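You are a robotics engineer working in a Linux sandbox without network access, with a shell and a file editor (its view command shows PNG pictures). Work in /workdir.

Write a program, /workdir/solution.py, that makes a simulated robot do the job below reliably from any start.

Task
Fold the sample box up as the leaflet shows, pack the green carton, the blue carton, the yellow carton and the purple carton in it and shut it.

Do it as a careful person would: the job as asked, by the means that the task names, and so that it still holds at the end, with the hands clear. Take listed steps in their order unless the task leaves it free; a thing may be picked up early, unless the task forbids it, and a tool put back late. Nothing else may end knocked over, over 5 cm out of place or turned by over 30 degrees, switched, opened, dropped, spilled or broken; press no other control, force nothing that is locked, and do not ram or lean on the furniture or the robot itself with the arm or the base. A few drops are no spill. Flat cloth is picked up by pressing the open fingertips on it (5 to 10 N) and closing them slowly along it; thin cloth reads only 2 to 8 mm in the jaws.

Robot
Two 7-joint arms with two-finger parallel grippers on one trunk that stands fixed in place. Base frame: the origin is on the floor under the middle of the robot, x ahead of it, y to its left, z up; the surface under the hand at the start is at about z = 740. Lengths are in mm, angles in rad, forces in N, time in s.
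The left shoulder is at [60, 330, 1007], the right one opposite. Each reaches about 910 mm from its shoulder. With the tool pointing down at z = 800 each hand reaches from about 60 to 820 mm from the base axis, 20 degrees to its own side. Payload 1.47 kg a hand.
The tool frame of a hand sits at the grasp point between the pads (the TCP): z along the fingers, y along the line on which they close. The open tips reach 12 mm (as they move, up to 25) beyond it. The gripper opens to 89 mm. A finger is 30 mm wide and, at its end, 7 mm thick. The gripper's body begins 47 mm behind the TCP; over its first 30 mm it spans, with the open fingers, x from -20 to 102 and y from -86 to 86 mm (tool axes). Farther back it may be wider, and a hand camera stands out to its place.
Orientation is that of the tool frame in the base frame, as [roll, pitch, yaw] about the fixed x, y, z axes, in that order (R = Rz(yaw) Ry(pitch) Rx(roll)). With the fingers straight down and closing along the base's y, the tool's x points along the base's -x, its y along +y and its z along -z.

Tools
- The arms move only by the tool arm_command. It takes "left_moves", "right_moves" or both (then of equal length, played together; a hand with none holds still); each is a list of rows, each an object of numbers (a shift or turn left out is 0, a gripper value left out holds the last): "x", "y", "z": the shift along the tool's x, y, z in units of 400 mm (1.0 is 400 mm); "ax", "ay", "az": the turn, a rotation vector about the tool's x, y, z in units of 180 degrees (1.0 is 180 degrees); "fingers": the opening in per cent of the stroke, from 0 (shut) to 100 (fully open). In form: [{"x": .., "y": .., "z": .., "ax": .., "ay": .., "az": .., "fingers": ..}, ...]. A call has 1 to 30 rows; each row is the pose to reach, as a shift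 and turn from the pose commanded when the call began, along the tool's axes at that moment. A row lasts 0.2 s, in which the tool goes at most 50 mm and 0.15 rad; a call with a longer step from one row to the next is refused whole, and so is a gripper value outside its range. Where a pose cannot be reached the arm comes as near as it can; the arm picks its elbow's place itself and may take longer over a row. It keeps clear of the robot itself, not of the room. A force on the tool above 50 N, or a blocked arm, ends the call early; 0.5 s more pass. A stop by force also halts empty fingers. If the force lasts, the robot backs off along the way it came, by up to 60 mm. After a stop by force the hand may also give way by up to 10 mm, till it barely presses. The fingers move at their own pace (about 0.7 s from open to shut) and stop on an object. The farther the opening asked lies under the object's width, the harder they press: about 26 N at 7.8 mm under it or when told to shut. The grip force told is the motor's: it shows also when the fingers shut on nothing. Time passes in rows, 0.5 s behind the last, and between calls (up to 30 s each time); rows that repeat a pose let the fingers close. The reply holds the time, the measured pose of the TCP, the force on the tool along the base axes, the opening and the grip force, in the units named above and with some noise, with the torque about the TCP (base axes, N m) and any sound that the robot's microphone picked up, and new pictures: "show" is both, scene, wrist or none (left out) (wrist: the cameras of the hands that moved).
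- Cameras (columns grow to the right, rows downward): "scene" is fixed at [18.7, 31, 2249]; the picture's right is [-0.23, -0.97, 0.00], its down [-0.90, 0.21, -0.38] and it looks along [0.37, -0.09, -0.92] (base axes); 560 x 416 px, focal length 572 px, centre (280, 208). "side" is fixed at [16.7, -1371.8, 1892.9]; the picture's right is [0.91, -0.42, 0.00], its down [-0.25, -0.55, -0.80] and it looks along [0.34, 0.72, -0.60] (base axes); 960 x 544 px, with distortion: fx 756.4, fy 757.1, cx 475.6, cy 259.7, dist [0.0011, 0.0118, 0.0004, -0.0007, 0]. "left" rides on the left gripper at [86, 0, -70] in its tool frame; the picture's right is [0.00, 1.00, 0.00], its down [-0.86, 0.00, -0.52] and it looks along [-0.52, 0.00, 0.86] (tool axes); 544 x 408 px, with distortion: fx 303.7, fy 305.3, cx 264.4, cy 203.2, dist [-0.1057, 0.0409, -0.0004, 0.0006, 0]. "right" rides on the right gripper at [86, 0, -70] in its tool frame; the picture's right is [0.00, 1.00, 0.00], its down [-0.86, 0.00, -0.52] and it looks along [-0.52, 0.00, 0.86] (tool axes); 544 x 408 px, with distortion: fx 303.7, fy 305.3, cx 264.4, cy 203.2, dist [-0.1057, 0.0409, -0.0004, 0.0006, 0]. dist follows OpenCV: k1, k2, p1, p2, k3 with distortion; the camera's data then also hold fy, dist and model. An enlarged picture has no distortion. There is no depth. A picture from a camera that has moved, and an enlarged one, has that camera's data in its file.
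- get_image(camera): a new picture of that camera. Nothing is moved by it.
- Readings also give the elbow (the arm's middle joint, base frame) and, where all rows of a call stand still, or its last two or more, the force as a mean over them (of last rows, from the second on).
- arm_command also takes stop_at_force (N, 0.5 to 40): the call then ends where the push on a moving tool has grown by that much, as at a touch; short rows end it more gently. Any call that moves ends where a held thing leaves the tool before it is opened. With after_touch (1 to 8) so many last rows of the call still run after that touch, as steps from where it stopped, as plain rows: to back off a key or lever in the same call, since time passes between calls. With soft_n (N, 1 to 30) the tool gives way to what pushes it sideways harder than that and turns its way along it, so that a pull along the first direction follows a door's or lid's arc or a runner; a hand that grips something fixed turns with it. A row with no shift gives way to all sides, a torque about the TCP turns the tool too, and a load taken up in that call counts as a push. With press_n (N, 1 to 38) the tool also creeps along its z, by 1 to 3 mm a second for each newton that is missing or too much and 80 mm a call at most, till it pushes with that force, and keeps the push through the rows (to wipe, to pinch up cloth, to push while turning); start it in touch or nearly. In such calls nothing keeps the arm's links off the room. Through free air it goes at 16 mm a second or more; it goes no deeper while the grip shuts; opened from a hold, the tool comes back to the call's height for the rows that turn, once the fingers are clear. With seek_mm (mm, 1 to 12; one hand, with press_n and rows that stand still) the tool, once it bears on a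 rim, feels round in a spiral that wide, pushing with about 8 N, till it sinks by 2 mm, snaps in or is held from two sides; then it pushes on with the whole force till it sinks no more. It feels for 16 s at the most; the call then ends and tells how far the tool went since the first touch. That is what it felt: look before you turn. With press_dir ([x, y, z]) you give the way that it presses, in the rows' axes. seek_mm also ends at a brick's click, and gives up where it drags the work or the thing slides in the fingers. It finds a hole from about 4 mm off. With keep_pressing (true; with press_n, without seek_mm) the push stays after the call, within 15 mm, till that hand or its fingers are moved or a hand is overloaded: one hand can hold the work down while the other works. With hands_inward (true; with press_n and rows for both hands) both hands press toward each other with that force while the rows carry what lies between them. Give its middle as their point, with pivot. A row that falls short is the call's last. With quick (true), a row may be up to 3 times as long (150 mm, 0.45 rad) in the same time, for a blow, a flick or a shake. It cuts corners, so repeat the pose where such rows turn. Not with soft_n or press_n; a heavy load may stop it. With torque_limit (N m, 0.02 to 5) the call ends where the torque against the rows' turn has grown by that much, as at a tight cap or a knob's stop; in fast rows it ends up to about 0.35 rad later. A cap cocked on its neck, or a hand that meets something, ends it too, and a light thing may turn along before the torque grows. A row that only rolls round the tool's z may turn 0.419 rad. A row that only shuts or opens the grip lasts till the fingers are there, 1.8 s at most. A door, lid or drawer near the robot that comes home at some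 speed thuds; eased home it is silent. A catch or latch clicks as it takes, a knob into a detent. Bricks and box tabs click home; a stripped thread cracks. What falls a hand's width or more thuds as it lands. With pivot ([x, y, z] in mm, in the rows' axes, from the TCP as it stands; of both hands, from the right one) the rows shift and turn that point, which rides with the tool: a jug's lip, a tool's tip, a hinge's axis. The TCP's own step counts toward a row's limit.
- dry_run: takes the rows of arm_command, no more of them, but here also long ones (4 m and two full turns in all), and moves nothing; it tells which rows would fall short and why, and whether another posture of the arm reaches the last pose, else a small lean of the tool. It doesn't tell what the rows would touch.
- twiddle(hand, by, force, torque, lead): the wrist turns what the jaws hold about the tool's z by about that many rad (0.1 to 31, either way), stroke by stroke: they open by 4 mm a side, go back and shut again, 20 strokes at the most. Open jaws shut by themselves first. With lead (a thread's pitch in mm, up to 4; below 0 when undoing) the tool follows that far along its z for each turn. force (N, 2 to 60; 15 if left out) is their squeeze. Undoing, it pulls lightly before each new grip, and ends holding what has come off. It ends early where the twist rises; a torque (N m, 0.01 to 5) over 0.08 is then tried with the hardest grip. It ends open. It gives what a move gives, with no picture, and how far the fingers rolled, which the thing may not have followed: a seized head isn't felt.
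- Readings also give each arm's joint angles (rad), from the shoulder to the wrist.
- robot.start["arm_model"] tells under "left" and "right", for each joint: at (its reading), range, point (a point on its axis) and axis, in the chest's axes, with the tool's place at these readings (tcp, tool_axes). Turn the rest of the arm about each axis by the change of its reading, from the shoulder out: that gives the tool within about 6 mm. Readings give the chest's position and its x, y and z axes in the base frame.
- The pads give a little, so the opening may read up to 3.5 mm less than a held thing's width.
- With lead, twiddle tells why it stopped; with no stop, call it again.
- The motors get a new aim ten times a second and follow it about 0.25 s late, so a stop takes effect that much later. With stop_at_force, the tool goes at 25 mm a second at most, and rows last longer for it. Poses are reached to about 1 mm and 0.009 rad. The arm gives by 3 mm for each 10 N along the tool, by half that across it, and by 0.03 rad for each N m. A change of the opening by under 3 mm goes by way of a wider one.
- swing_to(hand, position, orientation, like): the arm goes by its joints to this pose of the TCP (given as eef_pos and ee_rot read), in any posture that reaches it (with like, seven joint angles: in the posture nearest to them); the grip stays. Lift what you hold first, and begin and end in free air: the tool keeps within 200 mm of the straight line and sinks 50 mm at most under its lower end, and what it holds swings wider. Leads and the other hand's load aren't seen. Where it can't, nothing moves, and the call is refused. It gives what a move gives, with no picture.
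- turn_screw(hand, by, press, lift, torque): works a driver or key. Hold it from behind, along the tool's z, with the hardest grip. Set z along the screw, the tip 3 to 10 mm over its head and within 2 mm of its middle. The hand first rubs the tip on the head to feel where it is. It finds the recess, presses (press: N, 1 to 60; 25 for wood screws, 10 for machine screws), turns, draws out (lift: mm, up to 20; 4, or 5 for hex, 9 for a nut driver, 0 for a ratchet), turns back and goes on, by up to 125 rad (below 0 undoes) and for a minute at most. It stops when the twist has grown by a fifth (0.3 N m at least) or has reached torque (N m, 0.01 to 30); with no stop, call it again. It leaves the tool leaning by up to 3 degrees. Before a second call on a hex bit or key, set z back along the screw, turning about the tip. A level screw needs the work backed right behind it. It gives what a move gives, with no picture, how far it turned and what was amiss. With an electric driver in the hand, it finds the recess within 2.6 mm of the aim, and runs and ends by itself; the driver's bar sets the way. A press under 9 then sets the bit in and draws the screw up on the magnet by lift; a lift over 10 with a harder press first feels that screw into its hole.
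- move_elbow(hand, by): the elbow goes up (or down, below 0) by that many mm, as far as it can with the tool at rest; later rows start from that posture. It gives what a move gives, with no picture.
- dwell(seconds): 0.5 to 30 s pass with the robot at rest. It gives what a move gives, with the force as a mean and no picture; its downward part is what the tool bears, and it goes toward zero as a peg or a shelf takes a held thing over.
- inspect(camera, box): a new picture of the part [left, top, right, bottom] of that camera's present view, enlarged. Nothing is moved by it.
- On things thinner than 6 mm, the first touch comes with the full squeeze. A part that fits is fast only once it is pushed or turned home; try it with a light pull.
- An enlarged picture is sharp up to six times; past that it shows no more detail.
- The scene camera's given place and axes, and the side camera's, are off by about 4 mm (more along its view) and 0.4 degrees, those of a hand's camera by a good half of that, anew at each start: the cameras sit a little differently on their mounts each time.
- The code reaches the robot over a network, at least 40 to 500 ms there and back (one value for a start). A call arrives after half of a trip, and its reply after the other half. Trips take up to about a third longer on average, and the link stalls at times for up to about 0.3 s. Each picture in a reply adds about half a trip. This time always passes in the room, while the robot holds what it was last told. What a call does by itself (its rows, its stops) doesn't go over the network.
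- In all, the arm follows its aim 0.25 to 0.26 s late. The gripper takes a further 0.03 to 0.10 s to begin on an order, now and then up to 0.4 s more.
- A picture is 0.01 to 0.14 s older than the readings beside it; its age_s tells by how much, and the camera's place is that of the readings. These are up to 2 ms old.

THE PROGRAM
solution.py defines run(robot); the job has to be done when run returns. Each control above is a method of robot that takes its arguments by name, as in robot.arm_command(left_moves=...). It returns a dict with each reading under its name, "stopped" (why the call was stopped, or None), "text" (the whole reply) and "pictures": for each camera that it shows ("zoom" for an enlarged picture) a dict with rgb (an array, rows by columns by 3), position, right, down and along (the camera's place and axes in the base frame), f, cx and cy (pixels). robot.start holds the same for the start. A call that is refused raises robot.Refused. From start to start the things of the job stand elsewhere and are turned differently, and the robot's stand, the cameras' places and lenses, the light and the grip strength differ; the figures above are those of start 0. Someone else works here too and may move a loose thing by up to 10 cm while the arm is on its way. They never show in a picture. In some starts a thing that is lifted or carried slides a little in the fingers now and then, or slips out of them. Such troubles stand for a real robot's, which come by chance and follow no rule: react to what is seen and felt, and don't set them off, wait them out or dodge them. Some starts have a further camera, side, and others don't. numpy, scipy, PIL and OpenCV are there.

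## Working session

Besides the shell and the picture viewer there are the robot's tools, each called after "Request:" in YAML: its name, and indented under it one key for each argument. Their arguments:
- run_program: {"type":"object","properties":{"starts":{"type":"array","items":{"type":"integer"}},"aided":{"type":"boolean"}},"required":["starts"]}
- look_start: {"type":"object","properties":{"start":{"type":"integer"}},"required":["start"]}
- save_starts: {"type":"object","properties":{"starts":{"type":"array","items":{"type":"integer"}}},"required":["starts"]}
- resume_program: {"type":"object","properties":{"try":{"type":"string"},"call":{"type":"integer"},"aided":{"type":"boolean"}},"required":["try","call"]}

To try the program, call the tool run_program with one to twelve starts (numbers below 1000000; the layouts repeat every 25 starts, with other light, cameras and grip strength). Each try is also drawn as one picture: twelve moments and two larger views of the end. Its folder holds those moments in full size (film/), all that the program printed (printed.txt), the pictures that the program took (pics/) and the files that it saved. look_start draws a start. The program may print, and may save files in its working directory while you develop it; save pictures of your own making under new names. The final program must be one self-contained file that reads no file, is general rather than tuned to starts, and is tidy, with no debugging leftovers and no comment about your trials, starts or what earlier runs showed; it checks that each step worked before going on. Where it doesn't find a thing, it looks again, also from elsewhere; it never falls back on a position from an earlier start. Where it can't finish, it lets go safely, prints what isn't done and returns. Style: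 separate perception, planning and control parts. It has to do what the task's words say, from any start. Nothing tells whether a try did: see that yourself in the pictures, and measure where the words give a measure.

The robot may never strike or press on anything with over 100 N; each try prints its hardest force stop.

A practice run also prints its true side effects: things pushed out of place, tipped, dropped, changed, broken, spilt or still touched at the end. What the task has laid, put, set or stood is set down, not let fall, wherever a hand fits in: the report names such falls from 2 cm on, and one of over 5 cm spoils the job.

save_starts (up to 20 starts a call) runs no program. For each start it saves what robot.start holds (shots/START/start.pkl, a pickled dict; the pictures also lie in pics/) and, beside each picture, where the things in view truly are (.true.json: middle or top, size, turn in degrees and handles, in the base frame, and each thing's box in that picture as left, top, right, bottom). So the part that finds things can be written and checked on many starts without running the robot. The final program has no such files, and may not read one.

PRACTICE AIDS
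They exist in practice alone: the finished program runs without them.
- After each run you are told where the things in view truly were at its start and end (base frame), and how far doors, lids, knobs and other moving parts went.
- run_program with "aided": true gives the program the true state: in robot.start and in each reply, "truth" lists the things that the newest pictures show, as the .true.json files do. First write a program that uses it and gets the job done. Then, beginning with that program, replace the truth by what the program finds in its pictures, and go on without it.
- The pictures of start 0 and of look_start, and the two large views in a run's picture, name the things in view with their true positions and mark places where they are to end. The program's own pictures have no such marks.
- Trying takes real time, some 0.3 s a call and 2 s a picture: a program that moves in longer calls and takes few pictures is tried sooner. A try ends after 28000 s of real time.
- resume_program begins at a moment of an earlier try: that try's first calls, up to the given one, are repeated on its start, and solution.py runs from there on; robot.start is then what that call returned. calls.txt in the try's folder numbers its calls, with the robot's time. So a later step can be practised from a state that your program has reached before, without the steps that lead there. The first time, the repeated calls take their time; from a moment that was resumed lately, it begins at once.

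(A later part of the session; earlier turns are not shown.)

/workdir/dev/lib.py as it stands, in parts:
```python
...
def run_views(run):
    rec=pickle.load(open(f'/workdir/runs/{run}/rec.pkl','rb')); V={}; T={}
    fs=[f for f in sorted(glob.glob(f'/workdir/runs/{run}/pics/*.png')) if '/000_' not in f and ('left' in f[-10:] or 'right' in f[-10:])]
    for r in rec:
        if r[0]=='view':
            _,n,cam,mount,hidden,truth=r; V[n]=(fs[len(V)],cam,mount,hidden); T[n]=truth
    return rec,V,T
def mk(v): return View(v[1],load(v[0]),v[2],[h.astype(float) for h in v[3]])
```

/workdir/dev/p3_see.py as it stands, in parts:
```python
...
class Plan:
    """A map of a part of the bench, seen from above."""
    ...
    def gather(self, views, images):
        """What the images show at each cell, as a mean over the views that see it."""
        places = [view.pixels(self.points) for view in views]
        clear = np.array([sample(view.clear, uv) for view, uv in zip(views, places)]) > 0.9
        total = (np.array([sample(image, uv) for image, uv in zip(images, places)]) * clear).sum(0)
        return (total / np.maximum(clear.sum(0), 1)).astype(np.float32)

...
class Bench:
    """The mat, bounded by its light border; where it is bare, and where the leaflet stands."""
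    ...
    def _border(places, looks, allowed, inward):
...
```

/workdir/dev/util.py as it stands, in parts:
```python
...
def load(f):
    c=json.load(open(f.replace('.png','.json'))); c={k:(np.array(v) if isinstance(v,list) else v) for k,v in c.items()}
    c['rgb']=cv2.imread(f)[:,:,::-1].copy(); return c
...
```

```bash
cd /workdir; cat dev/p5_control.py | head -c 29000
```

```text
# =============================================================================
# Control
# =============================================================================

class Kinematics:
    """Joint angles of one arm for a pose, with the elbow kept up."""

    def __init__(self, model, chest, chest_axes):
        self.at, self.range = vec(*model["at"]), np.array(model["range"])
        self.points = np.array(model["point"]) @ chest_axes + chest
        self.axes = np.array(model["axis"]) @ chest_axes
        self.tcp = np.array(model["tcp"]) @ chest_axes + chest
        self.tool = (np.array(model["tool_axes"]) @ chest_axes).T

    def forward(self, q):
        p, R = self.tcp, self.tool
        for i in range(6, -1, -1):
            turn = Rotation.from_rotvec(unit(self.axes[i]) * (q[i] - self.at[i])).as_matrix()
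            p, R = self.points[i] + turn @ (p - self.points[i]), turn @ R
        return p, R

    def inverse(self, pose):
        def error(q):
            p, R = self.forward(q)
            return np.r_[p - pose.p, 200 * Rotation.from_matrix(R @ pose.R.T).as_rotvec(), 5 * q[2]]

        return least_squares(error, vec(0, 0, 0, 1.8, 0, 1.2, 0), bounds=self.range.T).x


class Arms:
    """Moves the hands through absolute poses and keeps the latest readings."""

    def __init__(self, robot):
        start = robot.start
        self.robot, self.reading, self.clicks = robot, dict(start), 0
        self.kinematics = {h: Kinematics(start["arm_model"][h], vec(*start["chest position"]),
                                         np.array(start["chest axes"])) for h in HANDS}
        self.aim = {h: self.pose(h) for h in HANDS}

    def pose(self, hand):
        R = Rotation.from_euler("xyz", self.reading[hand + "_ee_rot"]).as_matrix()
        return Pose(self.reading[hand + "_eef_pos"], R)

    def force(self, hand):
        return vec(*self.reading[hand + "_force"])

    def width(self, hand):
        return self.reading[hand + "_width"]

    def fingertip(self, hand, pad=None):
        pose, width = self.pose(hand), self.width(hand)
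        p = pose.p + pose.R[:, 2] * tip_reach(width)
        if pad is not None:
            p += pose.R[:, 1] * np.sign(pose.R[:, 1] @ vec(pad)) * width / 2
        return p

    def solids(self, looking):
        """Rough shapes of what may hide the bench from a hand's camera."""
        solids = []
        for hand in HANDS:
            pose, gap, tip = self.pose(hand), self.width(hand) / 2, tip_reach(self.width(hand))
            shapes = [np.vstack([cuboid((-15, gap, tip), (15, gap + 7, tip)),
                                 cuboid((-17, gap, tip - 45), (17, gap + 22, tip - 45))]),
                      np.vstack([cuboid((-19, gap, tip - 35), (19, gap + 24, tip - 35)),
                                 cuboid((-20, 12, -47), (20, gap / 2 + 55, -47))])]
            shapes += [shape * (1, -1, 1) for shape in shapes]
            if hand != looking:
                shapes += [cuboid((-45, -55, -z - 50), (45, 55, -z)) for z in range(47, 250, 50)]
                shapes += [cuboid((0, -22, -115), (108, 22, -50)), cuboid((-55, -18, -118), (0, 18, -72))]
                forearm = np.linspace(pose.p - WRIST * pose.R[:, 2], self.reading[hand + "_elbow"], 6)
                solids += [cuboid(p - 55, p + 55) for p in forearm]
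            solids += [pose.p + shape @ pose.R.T for shape in shapes]
        return solids

    def take(self, reply):
        self.reading.update(reply)
        self.clicks += sum(line.count("click") for line in re.findall(r"heard.*", reply["text"]))
        return reply

    def wait(self, seconds):
        self.take(self.robot.dwell(seconds=seconds))

    def swing(self, hand, pose):
        """Go by the joints, into the elbow-up posture. Returns whether the robot agreed."""
        try:
            self.take(self.robot.swing_to(hand=hand, position=pose.p.tolist(),
                                          orientation=Rotation.from_matrix(pose.R).as_euler("xyz").tolist(),
                                          like=self.kinematics[hand].inverse(pose).tolist()))
        except self.robot.Refused:
            return False
        self.settle(hand)
        return True

    def move(self, paths, step=48.0, rest=0, carrying=False, **options):
        """Play {hand: pose or list of poses} together, at most step mm a row, and rest for some rows.
        Card that springs out from between the fingers ends a call and resets both aims; unless
        something is being carried, the move then goes on. Returns whether a wanted touch ended it."""
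        rows = self._rows(paths, step, rest)
        while any(rows.values()):
            part = {h: r[:30] for h, r in rows.items()}
            moves = {h + "_moves": [self._row(self.aim[h], pose) for pose in r] for h, r in part.items()}
            reply = self.take(self.robot.arm_command(**moves, **options))
            if reply["stopped"]:
                meant = dict(self.aim)
                self.settle(*HANDS)
                slipped = "left the tool" in reply["stopped"]
                if "stop_at_force" in options and not slipped:
                    return True
                if carrying or not slipped:
                    raise Setback(reply["stopped"])
                done = int(re.search(r"row (\d+)", reply["text"]).group(1))
                left = {h: r[min(done, len(r) - 1):] for h, r in rows.items()}
                for hand in set(HANDS) - set(rows):
                    self.move({hand: meant[hand]}, step=8)
            else:
                self.aim.update({h: r[-1] for h, r in part.items()})
                for hand, short in re.findall(r"(\w+) hand out of reach[^:]*: rows? ([\d, ]+)", reply["text"]):
                    if hand in part and str(len(part[hand])) in re.findall(r"\d+", short):
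                        self.settle(hand)
                left = {h: r[30:] for h, r in rows.items()}
            rows = self._rows(left, step + 0.01, 0)
        return False

    def settle(self, *hands):
        """Take the measured pose as the commanded one."""
        self.aim.update({h: self.pose(h) for h in hands})

    def _rows(self, paths, step, rest):
        paths = {h: p if isinstance(p, list) else [p] for h, p in paths.items()}
        last = {h: self.aim[h] for h in paths}
        rows = {h: [] for h in paths}
        for i in range(max(map(len, paths.values()))):
            goal = {h: p[min(i, len(p) - 1)] for h, p in paths.items()}
            turns = {h: Rotation.from_matrix(last[h].R.T @ goal[h].R).as_rotvec() for h in paths}
            count = max(1, *(math.ceil(max(np.linalg.norm(goal[h].p - last[h].p) / step,
                                           np.linalg.norm(turns[h]) / 0.145) - 1e-6) for h in paths))
            for h in paths:
                for k in np.arange(1, count + 1) / count:
                    rows[h].append(Pose(last[h].p + k * (goal[h].p - last[h].p),
                                        last[h].R @ Rotation.from_rotvec(k * turns[h]).as_matrix(), goal[h].width))
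            last = goal
        return {h: r + r[-1:] * rest for h, r in rows.items()}

    @staticmethod
    def _row(origin, pose):
        shift = origin.R.T @ (pose.p - origin.p) / 400
        turn = Rotation.from_matrix(origin.R.T @ pose.R).as_rotvec() / math.pi
        row = dict(zip(("x", "y", "z", "ax", "ay", "az"), np.r_[shift, turn].tolist()))
        if pose.width is not None:
            row["fingers"] = float(np.clip(100 * pose.width / STROKE, 0, 100))
        return row


class Hold:
    """Shut fingers that press a panel on the bench. The aim lies deeper by what the arm gives."""

    def __init__(self, box, at, axes):
        self.box, self.at, self.axes, self.load = box, at, axes, 0.0

    def pose(self, load, height=0.0):
        give = vec(0, -0.17, -0.58) - 0.27 * self.axes[:, 2] * (1, 1, 0)
        return self.box.tip(vec(*self.at, CARD + 9 * abs(self.axes[2, 0]) + height) + load * give, self.axes, 0)


class Hands(Arms):
    """Going about over the bench, holding the box down, sliding it, and carrying cartons."""

    CARRY_HEIGHT = 45

    def __init__(self, robot):
        super().__init__(robot)
        self.holds, self.load = {}, None

    def route(self, hand, goal, clearance):
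        """Up, across with the fingertips this high, and down; the wrist turns the way it can."""
        up, over = self.aim[hand].opened(None).at_least(clearance), goal.at_least(clearance)
        turn = wrap(azimuth(wrist_offset(hand, over)) - azimuth(wrist_offset(hand, up))) \
            + heading(hand, over) - heading(hand, up)
        half = rot_z(turn / 2) @ up.R
        tilt = Rotation.from_matrix(rot_z(-turn / 2) @ over.R @ half.T).as_rotvec()
        middle = Pose((up.p + over.p) / 2, Rotation.from_rotvec(tilt / 2).as_matrix() @ half, goal.width)
        slow = goal.at_least(min(clearance, 48))
        count = math.ceil((slow.p[2] - goal.p[2]) / 14)
        return [up, middle, over, slow] + [slow.shifted((goal.p - slow.p) * (k + 1) / count) for k in range(count)]

    def travel(self, goals, clearance=110, carrying=False):
        self.move({h: self.route(h, goal, clearance) for h, goal in goals.items()}, rest=1, carrying=carrying)
        if any(np.linalg.norm(self.pose(h).p - goal.p) > 12 for h, goal in goals.items()):
            raise Setback("a hand did not get where it was sent")
        self.settle(*goals)

    def retire(self, *hands):
        """Let go and wait aside."""
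        for hand in hands:
            self.release(hand)
        hands = [h for h in hands if np.linalg.norm(self.aim[h].p - rest_pose(h).p) > 20]
        if hands:
            self.move({h: self.route(h, rest_pose(h), 175) for h in hands})
            self.settle(*hands)
        for hand in hands:
            if abs(self.reading[hand + "_joint angles"][2]) > 0.9 and not self.holds and not self.load:
                self.swing(hand, rest_pose(hand))

    def back_off(self):
        """After a setback: put a carton back, ease off the box, open the hands a little and lift them."""
        load, self.load = self.load, None
        if load and self._has(load[0]):
            self.move({load[0].hand: self.aim[load[0].hand].at_least(self.CARRY_HEIGHT)}, step=20)
            self.carry(*load[:2])
            self.put(*load, 10)
        for hand in list(self.holds):
            self.release(hand)
        self.move({h: self.aim[h].opened(self.width(h) + 12) for h in HANDS})
        self.move({h: self.aim[h].at_least(90) for h in HANDS}, step=12)
        self.retire(*HANDS)

    def hold(self, hand, hold, force):
        self.release(hand)
        self.travel({hand: hold.pose(0, 11)})
        if self.force(hand)[2] > 6:
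            raise Setback("something is in the way of the holding hand")
        self.holds[hand], hold.load = hold, 0.7 * force
        self.move({hand: [hold.pose(0), hold.pose(hold.load)]}, step=5, rest=2)
        self.bear(hand, force)

    def bear(self, hand, force):
        hold = self.holds[hand]
        hold.load = min(hold.load + force - self.force(hand)[2], force + 12)
        self.move({hand: hold.pose(hold.load)}, step=4, rest=2)

    def holds_at(self, hand, at):
        return hand in self.holds and self.holds[hand].at == at

    def release(self, hand):
        if hand in self.holds:
            hold = self.holds.pop(hand)
            self.move({hand: [hold.pose(0), hold.pose(0, 12)]}, step=6)

    def slide(self, drag):
        first, last = drag.frames[0], drag.frames[-1]
        self.travel({h: drag.pose(h, first, 12, 8) for h in HANDS})
        self.move({h: [drag.pose(h, first, gap, 0) for gap in (12, -6)] for h in HANDS}, step=4, rest=2)
        pushes = [self.force(h) @ first.R @ out for h, (_, out) in drag.grips.items()]
        if min(pushes) < 2.5:
            raise Setback("the box is not between the hands")
        self.move({h: [drag.pose(h, frame, -6, 2) for frame in drag.frames] + [drag.pose(h, last, -6, 0.5)]
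                   for h in HANDS}, step=25)
        self.move({h: [drag.pose(h, last, 1, 0.5), drag.pose(h, last, 10, 1)] for h in HANDS}, step=25)

    def pick(self, grip, carton, floor):
        hand = grip.hand
        self.travel({hand: grip.pose(carton, floor + 24, 18)}, 60)
        if self.move({hand: grip.pose(carton, floor, 18)}, step=5, stop_at_force=5):
            raise Setback("the fingers came down on something")
        self.move({hand: grip.pose(carton, floor, -8)}, rest=1)
        self._check_held(grip)
        self.load = grip, carton, floor
        self.move({hand: grip.pose(carton, self.CARRY_HEIGHT, -8)}, step=20, carrying=True)
        self._check_held(grip)

    def _has(self, grip):
        return -4.5 < self.width(grip.hand) - grip.span < 3

    def _check_held(self, grip):
        if not self._has(grip):
            raise Setback("the carton is not in the fingers")

    def carry(self, grip, frame):
        self.travel({grip.hand: grip.pose(frame, self.CARRY_HEIGHT, -8)}, 0, carrying=True)
        self._check_held(grip)

    def put(self, grip, frame, floor, gap):
        """Set the carton down and let go. If it meets something on the way, lift it and return False."""
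        hand, down = grip.hand, grip.pose(frame, floor - 0.5, -8)
        self.move({hand: down}, step=4, carrying=True, stop_at_force=5)
        if self.pose(hand).p[2] > down.p[2] + 11:
            self.move({hand: grip.pose(frame, self.CARRY_HEIGHT, -8)}, step=20, carrying=True)
            return False
        self.load = None
        self.move({hand: self.aim[hand].opened(grip.span + gap)})
        self.move({hand: self.aim[hand].at_least(50)}, step=20)
        return True


class Folder(Hands):
    """The strokes that fold the box, in its frame. A crease keeps about half of the angle that it
    is bent to, so panels are folded well past where they are to stay."""

    def push_edge(self, hand, box, pad, out, force):
        """Press a pad on a cut edge with this force; pad(depth) is its pose. Returns the depth."""
        self.move({hand: [pad(-9), pad(force)]}, step=4, rest=2)
        return force + np.clip(force - self.force(hand) @ box.R @ out, -3, 3)

    def pry(self, hand, box, hinge, out, length, camera):
        """Lift a flat panel: the pad on its edge takes it up by friction."""
        def pad(distance, z):
            return box.tip(vec(*hinge, z) + out * distance, leaning(out, 6, camera), 45, out)

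        self.travel({hand: pad(length + 9, 8)})
        depth = self.push_edge(hand, box, lambda d: pad(length - d, -0.4), out, 12)
        self.move({hand: [pad(length * cosd(a) - depth, length * sind(a) - 3 * sind(a) ** 2 - 0.3)
                          for a in range(0, 57, 4)] + [pad(length - 6, 0.77 * length)]}, step=4)

    def fold_over(self, hand, box, hinge, out, radius, camera, angle, seconds, approach):
        """Get under a raised panel, take it over to this angle and keep it there for a while."""
        def pad(distance, z):
            return box.tip(vec(*hinge, z) + out * distance, leaning(out, 6, camera), 45, out)

        if approach:
            self.travel({hand: pad(radius + 16, 40)})
        arc = [pad(radius * cosd(a) + 1.5 * sind(a), 1.5 + radius * sind(a) - 1.5 * cosd(a))
               for a in np.linspace(22, angle, 16)]
        self.move({hand: [pad(radius + 14, 25), pad(radius + 14, 3), pad(radius + 3, 3)] + arc}, step=8)
        self.wait(seconds)
        way_out = [(-0.8, 0.8), (-0.3, 1.2), (0.5, 1.3), (1, 2.5)][angle < 150:]
        self.move({hand: [pad(radius * d, radius * z) for d, z in way_out]}, step=12)

    def fold_ear(self, hand, box, end):
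        """Sweep an ear round to the inside and pinch it against its side wall."""
        def pad(x, y, z=9, width=32):
            return box.tip((SIGN[hand] * x, end * y, z), leaning(X, 0, Y), width, -SIGN[hand] * X)

        self.travel({hand: pad(158, 90)}, 60)
        self.move({hand: [pad(*p) for p in ((125, 95), (105, 95), (92, 88), (82, 76), (77, 66), (77, 26))]}, step=9)
        self.move({hand: [pad(109 - w, 26, 9, w) for w in (27, 21.5, 16, 11)]}, rest=3)
        self.move({hand: [pad(109 - w, 26, 9, w) for w in (16, 21.5, 27, 32)] + [pad(77, 26, 60)]}, step=15)

    def raise_front(self, box):
        """From beyond the bench's edge, stand the front wall up and bend its top inward."""
        def pad(y, z, lean=15):
            return box.tip((45, y, z), leaning(-Y, lean, X), 56, -Y)

        self.travel({"right": pad(-143, 12)})
        self.move({"right": [pad(-142, 2), pad(-139, -7), pad(-131, -7)]}, step=4, rest=1)
        way = ((-129.5, 2), (-126, 12), (-121, 21), (-113, 31), (-102, 41), (-88, 49), (-74, 55, 10), (-58, 59, 5),
               (-45, 58, 0), (-35, 51, 0), (-28, 43, 0), (-25, 37, 0))
        self.move({"right": [pad(*p) for p in way]}, step=7, rest=4)
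        self.move({"right": [pad(-30, 50, 0), pad(-45, 66, 0), pad(-75, 72, 0), pad(-90, 100, 0)]}, step=15)

    def roll_front(self, box):
        """Hook the inner wall down and draw it toward the front wall till its tabs are over the slots.
        Returns whether the two walls came together."""
        def pad(y, z, width=50, lean=28):
            return box.tip((50, y, z), leaning(-Y, lean, -X), width, Y)

        self.travel({"right": pad(-100, 62)})
        way = ((-75, 66), (-56, 66), (-40, 60), (-29, 50), (-24, 38, 46, 22), (-24, 29, 44, 10), (-26, 20, 44, -2),
               (-30, 11, 42, -15), (-35, 5, 38, -15))
        self.move({"right": [pad(*p) for p in way]}, step=5, rest=2)
        for y, z in ((-58, 9), (-62, 10), (-66, 11), (-70, 12), (-73, 13), (-76, 14)):
            self.move({"right": pad(y, z, 0, -15)}, step=5, rest=2)
            if self.width("right") < 14:
                break
        self.move({"right": pad(-56, 9, 0, 0)}, step=5, rest=2)
        drawn = self.width("right") < 15
        self.move({"right": [pad(-45, 10, 22, 0), pad(-45, 70, 22, 0)]}, step=15)
        return drawn

    def seat_front(self, box):
        def tips(z):
            return box.tip((50, -54, z), leaning(X, 0, -X), 0)

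        self.travel({"right": tips(46)}, 60)
        self.move({"right": tips(25)}, step=4, rest=2)
        self.move({"right": tips(50)}, step=8)

    def pry_lid(self, box):
        """Lift lid and back wall together by the far edge of the right wing."""
        out, camera, radius = rot_z(-12) @ Y, rot_z(-12) @ X, 133.8

        def pad(x, y, z, lean=0):
            return box.tip((x, y, z), leaning(out, lean, camera), 50, out, -X)

        def on_edge(angle, depth, dz):
            return pad(111 - 0.25 * max(depth, 0), 59 + radius * cosd(angle) - depth, radius * sind(angle) + dz,
                       6 * max(0, 1 - angle / 50))

        self.travel({"right": on_edge(0, -9, 8)})
        depth = self.push_edge("right", box, lambda d: on_edge(0, d, -1.5), out, 9)
        self.move({"right": [on_edge(a, depth * (1 - a / 100), -18 * (a / 90) ** 2)
                             for a in (0, 1, 3, 6, 10, 15, 20, 26, 32, 38, 44, 50, 58, 66, 74, 82)]}, step=20, rest=2)
        self.move({"right": [pad(110, 130, 95), pad(112, 160, 80), pad(185, 165, 85)]}, step=35)

    def raise_back(self, box, edge):
        """Stand the lid up, draw the back wall upright by the flap, then lay the lid out flat with
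        the flap held upright, which creases it. Returns whether the flap is still in the fingers."""
        def pad(y, z, width, lean=0):
            return box.tip((70, y, z), leaning(-Y, lean, X), width, Y)

        def pinch(z):
            self.move({"right": [pad(62, z, w) for w in (60, 40, 20, 8, 0) if w < self.width("right") + 2]}, rest=3)
            return self.width("right") > 1.8

        sweep = [(222, 72), (195, 76), (172, 92), (148, 106), (120, 118), (90, 123), (62, 124)]
        first = max(0, sum(y > edge[0] + 38 for y, _ in sweep[:5]) - 1)
        self.travel({"right": pad(*sweep[first], 85)}, 175)
        self.move({"right": [pad(y, z, 85) for y, z in sweep[first + 1:]]}, step=25, rest=1)
        if not pinch(124):
            return False
        self.move({"right": pad(40, 124, 0, 10)}, step=3, rest=10, press_n=7, press_dir=[0, 0, -1])
        self.settle("right")
        self.move({"right": self.aim["right"].opened(14)})
        self.move({"right": pad(62, 132, 40)}, step=12, rest=1)
        self.settle("right")
        if not pinch(132):
            return False
        radii = {a: 141 - 17 * sind(a) ** 2 for a in range(77, -1, -11)}
        self.move({"right": [pad(59 + r * cosd(a), 9 + r * sind(a), 0) for a, r in radii.items()]}, step=30, rest=1)
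        return self.width("right") > 1.8

    def crease_flap(self, box):
        """Let go of the upright flap and tip it over a little further."""
        def pad(angle, radius, width=45, lean=6, x=35):
            point = (x, 202.1 + radius * cosd(angle) + 1.5 * sind(angle), 1.5 + radius * sind(angle) - 1.5 * cosd(angle))
            return box.tip(point, leaning(Y, lean, X), width, Y)

        self.move({"right": self.aim["right"].opened(14)})
        self.move({"right": [pad(90, 8, 15, 0, 70), pad(90, 14, 30, 0, 70), pad(90, 18, 45, 0, 70), pad(90, 18)]}, step=15)
        self.move({"right": [pad(a, 22) for a in np.linspace(100, 128, 4)]}, step=8, rest=1)
        self.move({"right": [pad(100, 24), pad(70, 28), pad(50, 36), pad(80, 65)]}, step=12)


class Closer:
    """Shuts the lid with the right hand, while the left keeps the box from sliding."""

    ACROSS, GAP, AJAR = 22, 38.0, 21

    def __init__(self, hands, box):
        self.hands, self.box = hands, box

    def spanning(self, far, near, shift=0.0):
        """The pose with the two fingertips at these Y and Z."""
        lean = azimuth(far - near)
        return self.box.tip((self.ACROSS, far[0] + shift, far[1]), leaning(-Y, lean, X), np.linalg.norm(far - near), Y)

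    def on_lid(self, opening, near, shift=0.0):
        """The near fingertip at this Y and Z, the far one on top of the lid."""
        offset = vec(near) - lid_point(0, -1.5, opening)
        along, under = offset @ (-cosd(opening), sind(opening)), offset @ (-sind(opening), -cosd(opening))
        far = lid_point(along - math.sqrt(self.GAP ** 2 - under ** 2), -1.5, opening)
        return self.spanning(far, vec(near), shift)

    def front_stop(self, y):
        return self.box.tip((-15, y, 26), rot(X, 12) @ leaning(-X, 25, -Y), 0, corner=Y)

    def back_stop(self, y):
        return self.box.tip((self.ACROSS + 12, y, 14), leaning(-X, 30, Y), 0, corner=-Y)

    def swing_over(self, edge):
        """Bring the lid over from behind till it is just ajar and the wings are inside the walls."""
        def behind(angle):
            point = (self.ACROSS, 52.5 + 141 * cosd(angle) + angle / 18.75, 141 * sind(angle) - 12.5 - angle / 15)
            return self.box.tip(point, leaning(Y, 6 * max(0, 1 - angle / 50), X), 80, Y)

        def over(opening):
            far = lid_point(86, -1.5, opening)
            return self.spanning(far, far - (62, 0))

        hands, box = self.hands, self.box
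        first = max(16, azimuth(edge - (59, 0)) - 20)
        start = behind(first)
        start = start.shifted(box.R @ Y * max(0, edge[0] + 31 - 52.5 - 141 * cosd(first)))
        hands.travel({"right": start, "left": self.front_stop(-71).shifted(box.R @ (-20, 0, 30))}, max(110, edge[1] + 45))
        hands.move({"left": [self.front_stop(-70), self.front_stop(-62)], "right": [start, behind(first)]}, step=6)
        hands.move({"right": [behind(a) for a in (20, 25, 32, 40, 48, 56, 64, 72, 80, 86) if a > first]}, step=22, rest=1)
        for openings in ((80, 70, 60, 50, 40), (30, self.AJAR)):
            hands.move({"right": [over(e) for e in openings]}, step=12, rest=2)
            if np.linalg.norm(hands.force("right")) > 9:
                raise Setback("the lid is caught on its way down")

    def back_up(self):
        """Move the left hand from the front wall round to the back wall."""
        hands, box = self.hands, self.box
        out = self.front_stop(-72).shifted(box.R @ (-5, 0, 4))
        aside = box.tip((-230, -20, 170), leaning(X, 0, X), 0)
        behind = [self.back_stop(y).shifted(box.R @ (x, 0, z)) for x, y, z in ((-184, 110, 116), (-74, 85, 36), (0, 72, 0))]
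        hands.move({"left": [out, out.shifted(box.R @ (-100, -8, 80)), aside] + behind}, rest=1)
        hands.settle("left")
        hands.move({"left": self.back_stop(60.5)}, step=4, rest=1)

    def tuck(self):
        """Bend the flap in with the near finger, lower it behind the front wall and press the lid home."""
        hands, box, ajar = self.hands, self.box, self.AJAR
        far = lid_point(70, -1.5, ajar)
        hands.move({"right": [self.spanning(far, lid_point(146, 0, ajar)), self.spanning(far, lid_point(135, 18, ajar)),
                              self.on_lid(ajar, lid_point(122, 18, ajar))]}, step=8, rest=1)
        shift, flap = 2.0, lid_point(103.5, 18, ajar)
        for _ in range(3):
            hands.move({"right": self.on_lid(ajar, flap, shift), "left": self.back_stop(58.5)}, step=4, rest=2)
            pushed_back = box.from_base(hands.fingertip("left"))[1] - FINGER_WIDTH / 2 - 60.5
            lack = flap[0] + pushed_back - box.from_base(hands.fingertip("right", box.R @ -Y))[1]
            if abs(lack) < 1:
                break
            shift += np.clip(lack, -4, 5)
        hands.move({"right": [self.on_lid(e, lid_point(103.5, 18, e), shift) for e in (16, 12.5)]}, step=4, rest=1)
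        for opening, near in ((9, (-47, 41)), (6, (-54, 41.5)), (3, (-57, 45)), (0, (-57, 47))):
            pushing = opening > 7
            hands.move({"right": self.on_lid(opening, near, shift * pushing),
                        "left": self.back_stop(58.5 if pushing else 60)}, step=4, rest=2)
            if hands.force("right")[2] > 14:
                break
        hands.wait(4)
        hands.move({"right": hands.aim["right"].shifted(0, 0, 25)}, step=5)
        away = [self.back_stop(y).shifted(box.R @ (x, 0, z)) for x, y, z in ((0, 75, 0), (-94, 90, 86), (-230, 60, 150))]
        hands.move({"left": away}, step=25)
```

```bash
cd /workdir; cat dev/hooks.py; cat dev/b.sh dev/lg.sh dev/rx.py dev/lib.py; ls; ls -d runs/* 2>/dev/null | tail -30
```

```text
# ---- dev hooks ----
import sys, pickle, time, traceback
np.set_printoptions(precision=1, suppress=True, linewidth=220)
_LOG = open('log.txt', 'w', buffering=1); _REC = []; _S = {'n': 0, 'truth': {}, 'fresh': set(), 't': 0, 'job': None}
def log(*a): print('%4d %5.0f' % (_S['n'], _S['t']), *a, file=_LOG)
_TN = {'front': 'front wall', 'top': 'wall top', 'inner': 'inner wall', 'back': 'back wall', 'flap': 'lid flap', 'left wing': 'left lid wing', 'right wing': 'right lid wing'}
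def _ab(k): return {'lid': 'lid', 'flap': 'fl', 'front': 'fw', 'top': 'wt', 'inner': 'iw', 'back': 'bw'}.get(k) or ''.join(w[0] for w in k.split())
def _tbox():
    T = _S['truth']
    if 'sample box' not in T: return None
    t = T['sample box']; c = vec(*t['centre'][:2]); y0 = t['yaw']
    P = [((0, 0), c)] if 'sample box' in _S['fresh'] else []
    pts = (('left side', (-106.5, 0)), ('right side', (106.5, 0)), ('front wall', (0, -59)), ('back wall', (0, 59)))
    if t['tilt'] > 8: P = []; pts = (('lid', (0, 94.1)), ('lid flap', (0, 202.1)))
    P += [(p, vec(*T[k]['pivot'][:2])) for k, p in pts if k in _S['fresh']]
    if not P: return None
    f = lambda v: np.r_[np.concatenate([rot_z(v[2])[:2, :2] @ vec(p) + v[:2] - q for p, q in P]), v[2] - y0]
    return Frame(*least_squares(f, [c[0], c[1], y0]).x)
class _Proxy:
    def __init__(s, r): s.r = r; s.start = r.start; s.Refused = r.Refused
    def __getattr__(s, name):
        def call(**k):
            _S['n'] += 1
            st = [f.name for f in traceback.extract_stack()[:-1] if f.name not in ('move', '<lambda>', 'attempt', 'run', '_attempt', '_run', '<listcomp>', '<module>') and f.filename == __file_name__]
            try: r = getattr(s.r, name)(**k)
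            except s.Refused as e: log('REFUSED', name, e); raise
            _S['t'] = r.get('time_s', _S['t'])
            if r.get('truth'):
                new = {t['name'].replace('sample box ', ''): t for t in r['truth']}; _S['truth'].update(new); _S['fresh'] = set(new)
            j = _S['job']
            if name != 'get_image' and j:
                j.hands.reading.update(r); B = j.box or Frame(0, 0, 0); out = []
                for h in HANDS:
                    mv = h + '_moves' in k or k.get('hand') == h
                    if mv: out.append('%s tip %s F %s w %.1f q %s' % (h[0].upper(), B.from_base(j.hands.fingertip(h)), j.hands.force(h) @ B.R, j.hands.width(h), vec(*r[h + '_joint angles'])[[1, 2, 6]]))
                    elif h in j.hands.holds or np.linalg.norm(j.hands.force(h)) > 3: out.append('(%s F %s)' % (h[0], j.hands.force(h) @ B.R))
                log('  .', '/'.join(st[-2:]), name if name != 'arm_command' else '', ' '.join(out))
            for l in r['text'].split('\n'):
                if not l.startswith(('time_s', 'left_', 'right_', 'chest', 'left joints', 'right joints')) and 'times; it has' not in l and 'stops so far' not in l and l.strip() and l.strip() != 'taken': log('  !', l[:220])
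            return r
        return call
__file_name__ = _Proxy.__init__.__code__.co_filename
_vi = View.__init__
def _view(s, camera, picture, mount, hidden):
    _vi(s, camera, picture, mount, hidden); s.n = _S['n']
    _REC.append(('view', s.n, camera, mount.copy(), [h.astype(np.float32) for h in hidden], {k: dict(_S['truth'][k]) for k in _S['fresh']}))
View.__init__ = _view
_bs = BoxSighting.__init__
def _sight(s, views, frame, folds, loose, parts=PANELS):
    _bs(s, views, frame, folds, loose, parts); T = _tbox()
    err = '?' if T is None else vec(*T.from_base(s.frame.to_base((0, 47 if len(parts) > 5 else 150, 0)))[:2] - (0, 47 if len(parts) > 5 else 150), wrap(s.frame.yaw - T.yaw))
    a = []
    for k in PANELS:
        t = _S['truth'].get(_TN.get(k, k)) if _TN.get(k, k) in _S['fresh'] else None
        e = s.folds.get(k, 0)
        if k in loose or (t and 'now' in t and abs(t['now'] - e) > 4): a.append('%s=%.0f/%s' % (_ab(k), e, '%.0f' % t['now'] if t else '?'))
    log('SEE', 'ok' if s.sure else 'UNSURE', 'at %.0f %.0f %.1f' % (s.frame.x, s.frame.y, s.frame.yaw), 'moved', s.fit.values[:3], 'err', err, 'n %d sh %.2f st %.3f db %.2f' % (s.fit.support, s.fit.share, s.stray, s.fit.doubt[:2].max()), ' '.join(a))
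    _REC.append(('box', [v.n for v in views], (frame.x, frame.y, frame.yaw), dict(folds), dict(loose), list(parts), T and (T.x, T.y, T.yaw)))
BoxSighting.__init__ = _sight
def _cerr(name, c):
    t = _S['truth'].get(name + ' carton')
    return None if not c else ('%.0f %.0f %.0f' % (c.x, c.y, c.yaw), t and vec(c.x - t['centre'][0], c.y - t['centre'][1], wrap(c.yaw - t['yaw'], 180)), t and (t['centre'][2], t['tilt']))
_fc = find_carton
def find_carton(views, name, bench):
    c = _fc(views, name, bench); log('FIND', name, _cerr(name, c)); return c
_cs = carton_shows
def carton_shows(view, name, frame):
    r = _cs(view, name, frame); log('SHOWS', name, r, _cerr(name, frame)); _REC.append(('shows', view.n, name, (frame.x, frame.y, frame.yaw))); return r
_pk = Hands.pick
def _pick(s, grip, carton, floor):
    name = [n for n, c in _S['job'].cartons.items() if c is carton][0]; log('PICK', name, grip.hand, grip.span, _cerr(name, carton)); return _pk(s, grip, carton, floor)
Hands.pick = _pick
_af = Bench.account_for
def _acc(s, solids):
    _af(s, solids)
    if solids: log('BENCH front %.1f left %.0f right %.0f back %.0f' % (s.front, s.left, s.right, s.back))
Bench.account_for = _acc
_at = Job.attempt
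def _attempt(s, step, tries=5):
    _S['job'] = s; name = getattr(step, 'func', step).__name__ + ' ' + ' '.join(getattr(step, 'args', ()))
    if name.strip() == STOP_AT: raise Trouble('dev stop')
    def wrapped(count):
        log('STEP', name, count); s.box and s.bench and None not in s.cartons.values() and _dump(s)
        if count: print('retry', name, count, 't', _S['t'])
        try: r = step(count)
        except Trouble as e: log('SETBACK', e); print(' setback', e); raise
        if not r: log('NOT DONE', name)
        return r
    return _at(s, wrapped, min(tries, MAX_TRIES))
Job.attempt = _attempt
_run0 = run
def run(robot):
    try: _run0(_Proxy(robot))
    except Exception: log(traceback.format_exc()); print(traceback.format_exc()[-600:])
    finally: pickle.dump(_REC, open('rec.pkl', 'wb'))
import zlib, base64
def _dump(j):
    fr = lambda f: f and (f.x, f.y, f.yaw); b = j.bench
    d = dict(box=fr(j.box), folds=j.folds, cartons={k: fr(c) for k, c in j.cartons.items()}, packed=j.packed,
             holds={h: (fr(o.box), o.at, o.axes, o.load) for h, o in j.hands.holds.items()}, aim={h: (a.p, a.R, a.width) for h, a in j.hands.aim.items()},
             bench=b and {k: v for k, v in b.__dict__.items() if k != 'plan'})
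    _REC.append(('state', _S['n'], base64.b64encode(zlib.compress(pickle.dumps(d))).decode()))
def _restore(j, blob):
    d = pickle.loads(zlib.decompress(base64.b64decode(blob))); j.box = Frame(*d['box']); j.folds = d['folds']; j.packed = d['packed']
    j.cartons = {k: Frame(*c) for k, c in d['cartons'].items()}
    for h, (b, at, axes, load) in d['holds'].items():
        j.hands.holds[h] = Hold(Frame(*b), at, axes); j.hands.holds[h].load = load; j.hands.aim[h] = Pose(*d['aim'][h])
    j.bench = Bench.__new__(Bench); j.bench.__dict__.update(d['bench']); j.bench.plan = Plan((160, -700), (1000, 700), 2.0)
def angles(job, cams=('right',), keys=('front', 'top', 'inner')):
    for c in cams: job.hands.take(job.hands.robot.get_image(camera=c)); fresh = _S['fresh']
    T = _tbox(); log('ANG', ' '.join('%s=%s' % (_ab(k), '%.1f' % _S['truth'][_TN.get(k, k)]['now'] if _TN.get(k, k) in fresh else '?') for k in keys), T and 'box %.1f %.1f %.1f' % (T.x, T.y, T.yaw))
# usage: b.sh [final | STOP_AT MAX_TRIES]
cd /workdir; cat dev/p[1-6]_*.py > solution.py
if [ "$1" != final ]; then cat dev/hooks.py >> solution.py; echo "STOP_AT='$1'; MAX_TRIES=${2:-3}" >> solution.py; fi
python3 -m py_compile solution.py
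# usage: lg.sh run 'from' 'to'   prints a part of the log, shortened
awk -v a="$2" -v b="${3:-zzzz}" '$0~a{p=1} p&&$0~b&&!($0~a){exit} p' /workdir/runs/$1/log.txt | sed 's/ q \[[^]]*\]//g; s/ n [0-9]* sh/ sh/; s/ st 0.0[0-9]* db.....//; s/; the commanded pose.*//; s/  */ /g; s/\[ /[/g' | cut -c1-${W:-190}
# rx.py run call code.py : solution.py = parts + hooks + state of that run at that call + experiment(job)
import sys,pickle,re,glob,os,base64,zlib,numpy as np
run,call,code=sys.argv[1],int(sys.argv[2]),open(sys.argv[3]).read()
os.system("sh /workdir/dev/b.sh '' 3")
rec=pickle.load(open(f'/workdir/runs/{run}/rec.pkl','rb'))
mounts={r[2]:r[3].tolist() for r in rec if r[0]=='view' and r[1]<=call+30}
st=[r[2] for r in rec if r[0]=='state' and r[1]<=call]
start=pickle.load(open('/workdir/shots/%d/start.pkl'%(int(run.split('start')[1])%25),'rb'))
am={k:(start[k] if isinstance(start[k],dict) else np.array(start[k]).tolist()) for k in ('arm_model','chest position','chest axes')}
s=open('/workdir/solution.py').read()+f'''
_AM={am!r}; _MOUNTS={mounts!r}; _STATE={(st[-1] if st else None)!r}
{code}
def run(robot):
    p=_Proxy(robot); p.start={{**_AM,**robot.start}}; _S['n']={call}
    job=Job(p); _S['job']=job; job.mounts={{h:vec(*m) for h,m in _MOUNTS.items()}}
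    if _STATE: _restore(job,_STATE)
    try: experiment(job,job.hands)
    except Exception: log(traceback.format_exc()); print(traceback.format_exc()[-600:])
    finally: pickle.dump(_REC, open('rec.pkl', 'wb'))
'''
open('/workdir/solution.py','w').write(s); compile(s,'s','exec')
import sys,json,glob,time,pickle
for f in sorted(glob.glob('/workdir/dev/p[1-6]_*.py')): exec(compile(open(f).read(),f,'exec'))
sys.path.insert(0,'/workdir/dev'); from util import load
np.set_printoptions(precision=1,suppress=True,linewidth=200)
def run_views(run):
    rec=pickle.load(open(f'/workdir/runs/{run}/rec.pkl','rb')); V={}; T={}
    fs=[f for f in sorted(glob.glob(f'/workdir/runs/{run}/pics/*.png')) if '/000_' not in f and ('left' in f[-10:] or 'right' in f[-10:])]
    for r in rec:
        if r[0]=='view':
            _,n,cam,mount,hidden,truth=r; V[n]=(fs[len(V)],cam,mount,hidden); T[n]=truth
    return rec,V,T
def mk(v): return View(v[1],load(v[0]),v[2],[h.astype(float) for h in v[3]])
__pycache__
dev
pics
runs
shots
solution.py
start0
runs/036_start0
runs/037_start0
runs/038_start0
runs/039_start0
runs/040_start0
runs/041_start0
runs/042_start0
runs/043_start0
runs/043_start13
runs/043_start15
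runs/043_start21
runs/043_start6
runs/043_start7
runs/044_start21
runs/045_start0
runs/045_start15
runs/045_start21
runs/046_start1
runs/046_start10
runs/046_start11
runs/046_start15
runs/046_start2
runs/046_start3
runs/046_start4
runs/046_start5
runs/046_start6
runs/046_start7
runs/046_start8
runs/046_start9
runs/047_start11
```

```bash
cd /workdir; cat > /tmp/t1.py <<'E'
exec(open('/workdir/dev/lib.py').read())
import os
import matplotlib; matplotlib.use('Agg'); import matplotlib.pyplot as plt
runs=sorted(os.path.basename(p) for p in glob.glob('/workdir/runs/04[56]_*'))
P={}
for run in runs:
    rec,V,T=run_views(run); ns=sorted(V)[:4]; views=[mk(V[n]) for n in ns]
    plan=Plan((160,-700),(1000,700),2.0)
    looks=np.dstack([plan.gather(views,[getattr(v,k) for v in views]) for k in ('light','warmth')])
    P[run]=looks
pickle.dump(P,open('/tmp/looks.pkl','wb'))
E
python3 /tmp/t1.py; cat > /tmp/t2.py <<'E'
exec(open('/workdir/dev/lib.py').read())
P=pickle.load(open('/tmp/looks.pkl','rb')); plan=Plan((160,-700),(1000,700),2.0)
def step(places,looks,allowed,inward):
    light,warmth=np.median(looks,axis=1).T
    w=np.convolve(warmth,np.ones(5)/5,'same'); ins=np.roll(w,-6*inward); out=np.roll(w,6*inward)
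    s=(np.minimum(out,0.3)-np.abs(ins))*allowed*(np.abs(ins)<0.13)*(np.roll(light,-8*inward)!=0)
    i=s.argmax(); near=(np.abs(places-places[i])<14)*np.maximum(s-0.6*s[i],0)
    return places@near/near.sum(), s[i]
for run,looks in P.items():
    o=[]
    def tr(*a):
        try: return Bench._border(*a)
        except Setback: return np.nan
    a=(plan.xs,looks[:,np.abs(plan.ys)<320],plan.xs<520,1); f=tr(*a); o+=[f,*step(*a)]
    across=looks[(plan.xs>f+30)&(plan.xs<f+380)].transpose(1,0,2)
    for a in ((plan.ys,across,plan.ys>200,-1),(plan.ys,across,plan.ys<-200,1)): o+=[tr(*a),*step(*a)]
    print(run,' | '.join('%.1f %.1f d%.1f s%.2f'%(o[i],o[i+1],o[i+1]-o[i],o[i+2]) for i in (0,3,6)))
E
python3 /tmp/t2.py
```

```text
Traceback (most recent call last):
  File "/tmp/t1.py", line 3, in <module>
    import matplotlib; matplotlib.use('Agg'); import matplotlib.pyplot as plt
    ^^^^^^^^^^^^^^^^^
ModuleNotFoundError: No module named 'matplotlib'
Traceback (most recent call last):
  File "/tmp/t2.py", line 2, in <module>
    P=pickle.load(open('/tmp/looks.pkl','rb')); plan=Plan((160,-700),(1000,700),2.0)
                  ~~~~^^^^^^^^^^^^^^^^^^^^^^^
FileNotFoundError: [Errno 2] No such file or directory: '/tmp/looks.pkl'
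```

```bash
cd /workdir; sed -i '/matplotlib/d' /tmp/t1.py; python3 /tmp/t1.py; python3 /tmp/t2.py
```

```text
045_start0 349.5 351.0 d1.6 s0.24 | 342.7 338.2 d-4.5 s0.25 | -476.6 -475.2 d1.4 s0.29
045_start15 399.0 402.7 d3.7 s0.19 | 338.2 331.1 d-7.1 s0.17 | -472.4 -468.7 d3.8 s0.30
045_start21 201.2 464.4 d263.2 s0.28 | 439.1 436.6 d-2.5 s0.23 | -369.4 -364.9 d4.5 s0.30
046_start1 351.2 475.0 d123.8 s0.29 | 434.7 430.4 d-4.3 s0.29 | -372.0 -367.3 d4.8 s0.30
046_start10 349.9 350.1 d0.1 s0.27 | 438.4 435.8 d-2.6 s0.26 | -373.7 -370.3 d3.4 s0.30
046_start11 300.4 302.4 d2.1 s0.25 | 441.7 437.8 d-3.9 s0.25 | -372.2 -368.8 d3.4 s0.30
046_start15 399.0 402.7 d3.7 s0.19 | 338.2 331.2 d-7.0 s0.17 | -472.4 -468.6 d3.8 s0.30
046_start2 252.3 252.9 d0.6 s0.24 | 388.6 384.9 d-3.7 s0.25 | nan -418.5 dnan s0.29
046_start3 300.7 498.9 d198.3 s0.29 | 442.4 439.4 d-3.1 s0.25 | -370.2 -368.0 d2.2 s0.30
046_start4 252.4 385.1 d132.7 s0.28 | 441.1 436.5 d-4.6 s0.24 | -372.0 -368.2 d3.7 s0.30
046_start5 401.1 401.9 d0.9 s0.27 | 439.7 437.2 d-2.5 s0.27 | -372.2 -367.2 d5.0 s0.28
046_start6 299.9 300.7 d0.8 s0.28 | 439.3 437.7 d-1.7 s0.27 | -373.7 -369.6 d4.1 s0.29
046_start7 400.8 514.7 d113.8 s0.28 | 440.0 435.5 d-4.6 s0.28 | -372.4 -370.6 d1.9 s0.29
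046_start8 301.5 377.5 d76.0 s0.27 | 487.5 484.7 d-2.8 s0.22 | -323.9 -319.4 d4.6 s0.29
046_start9 254.1 255.7 d1.6 s0.25 | 438.1 433.5 d-4.6 s0.24 | -371.4 -368.1 d3.3 s0.30
```

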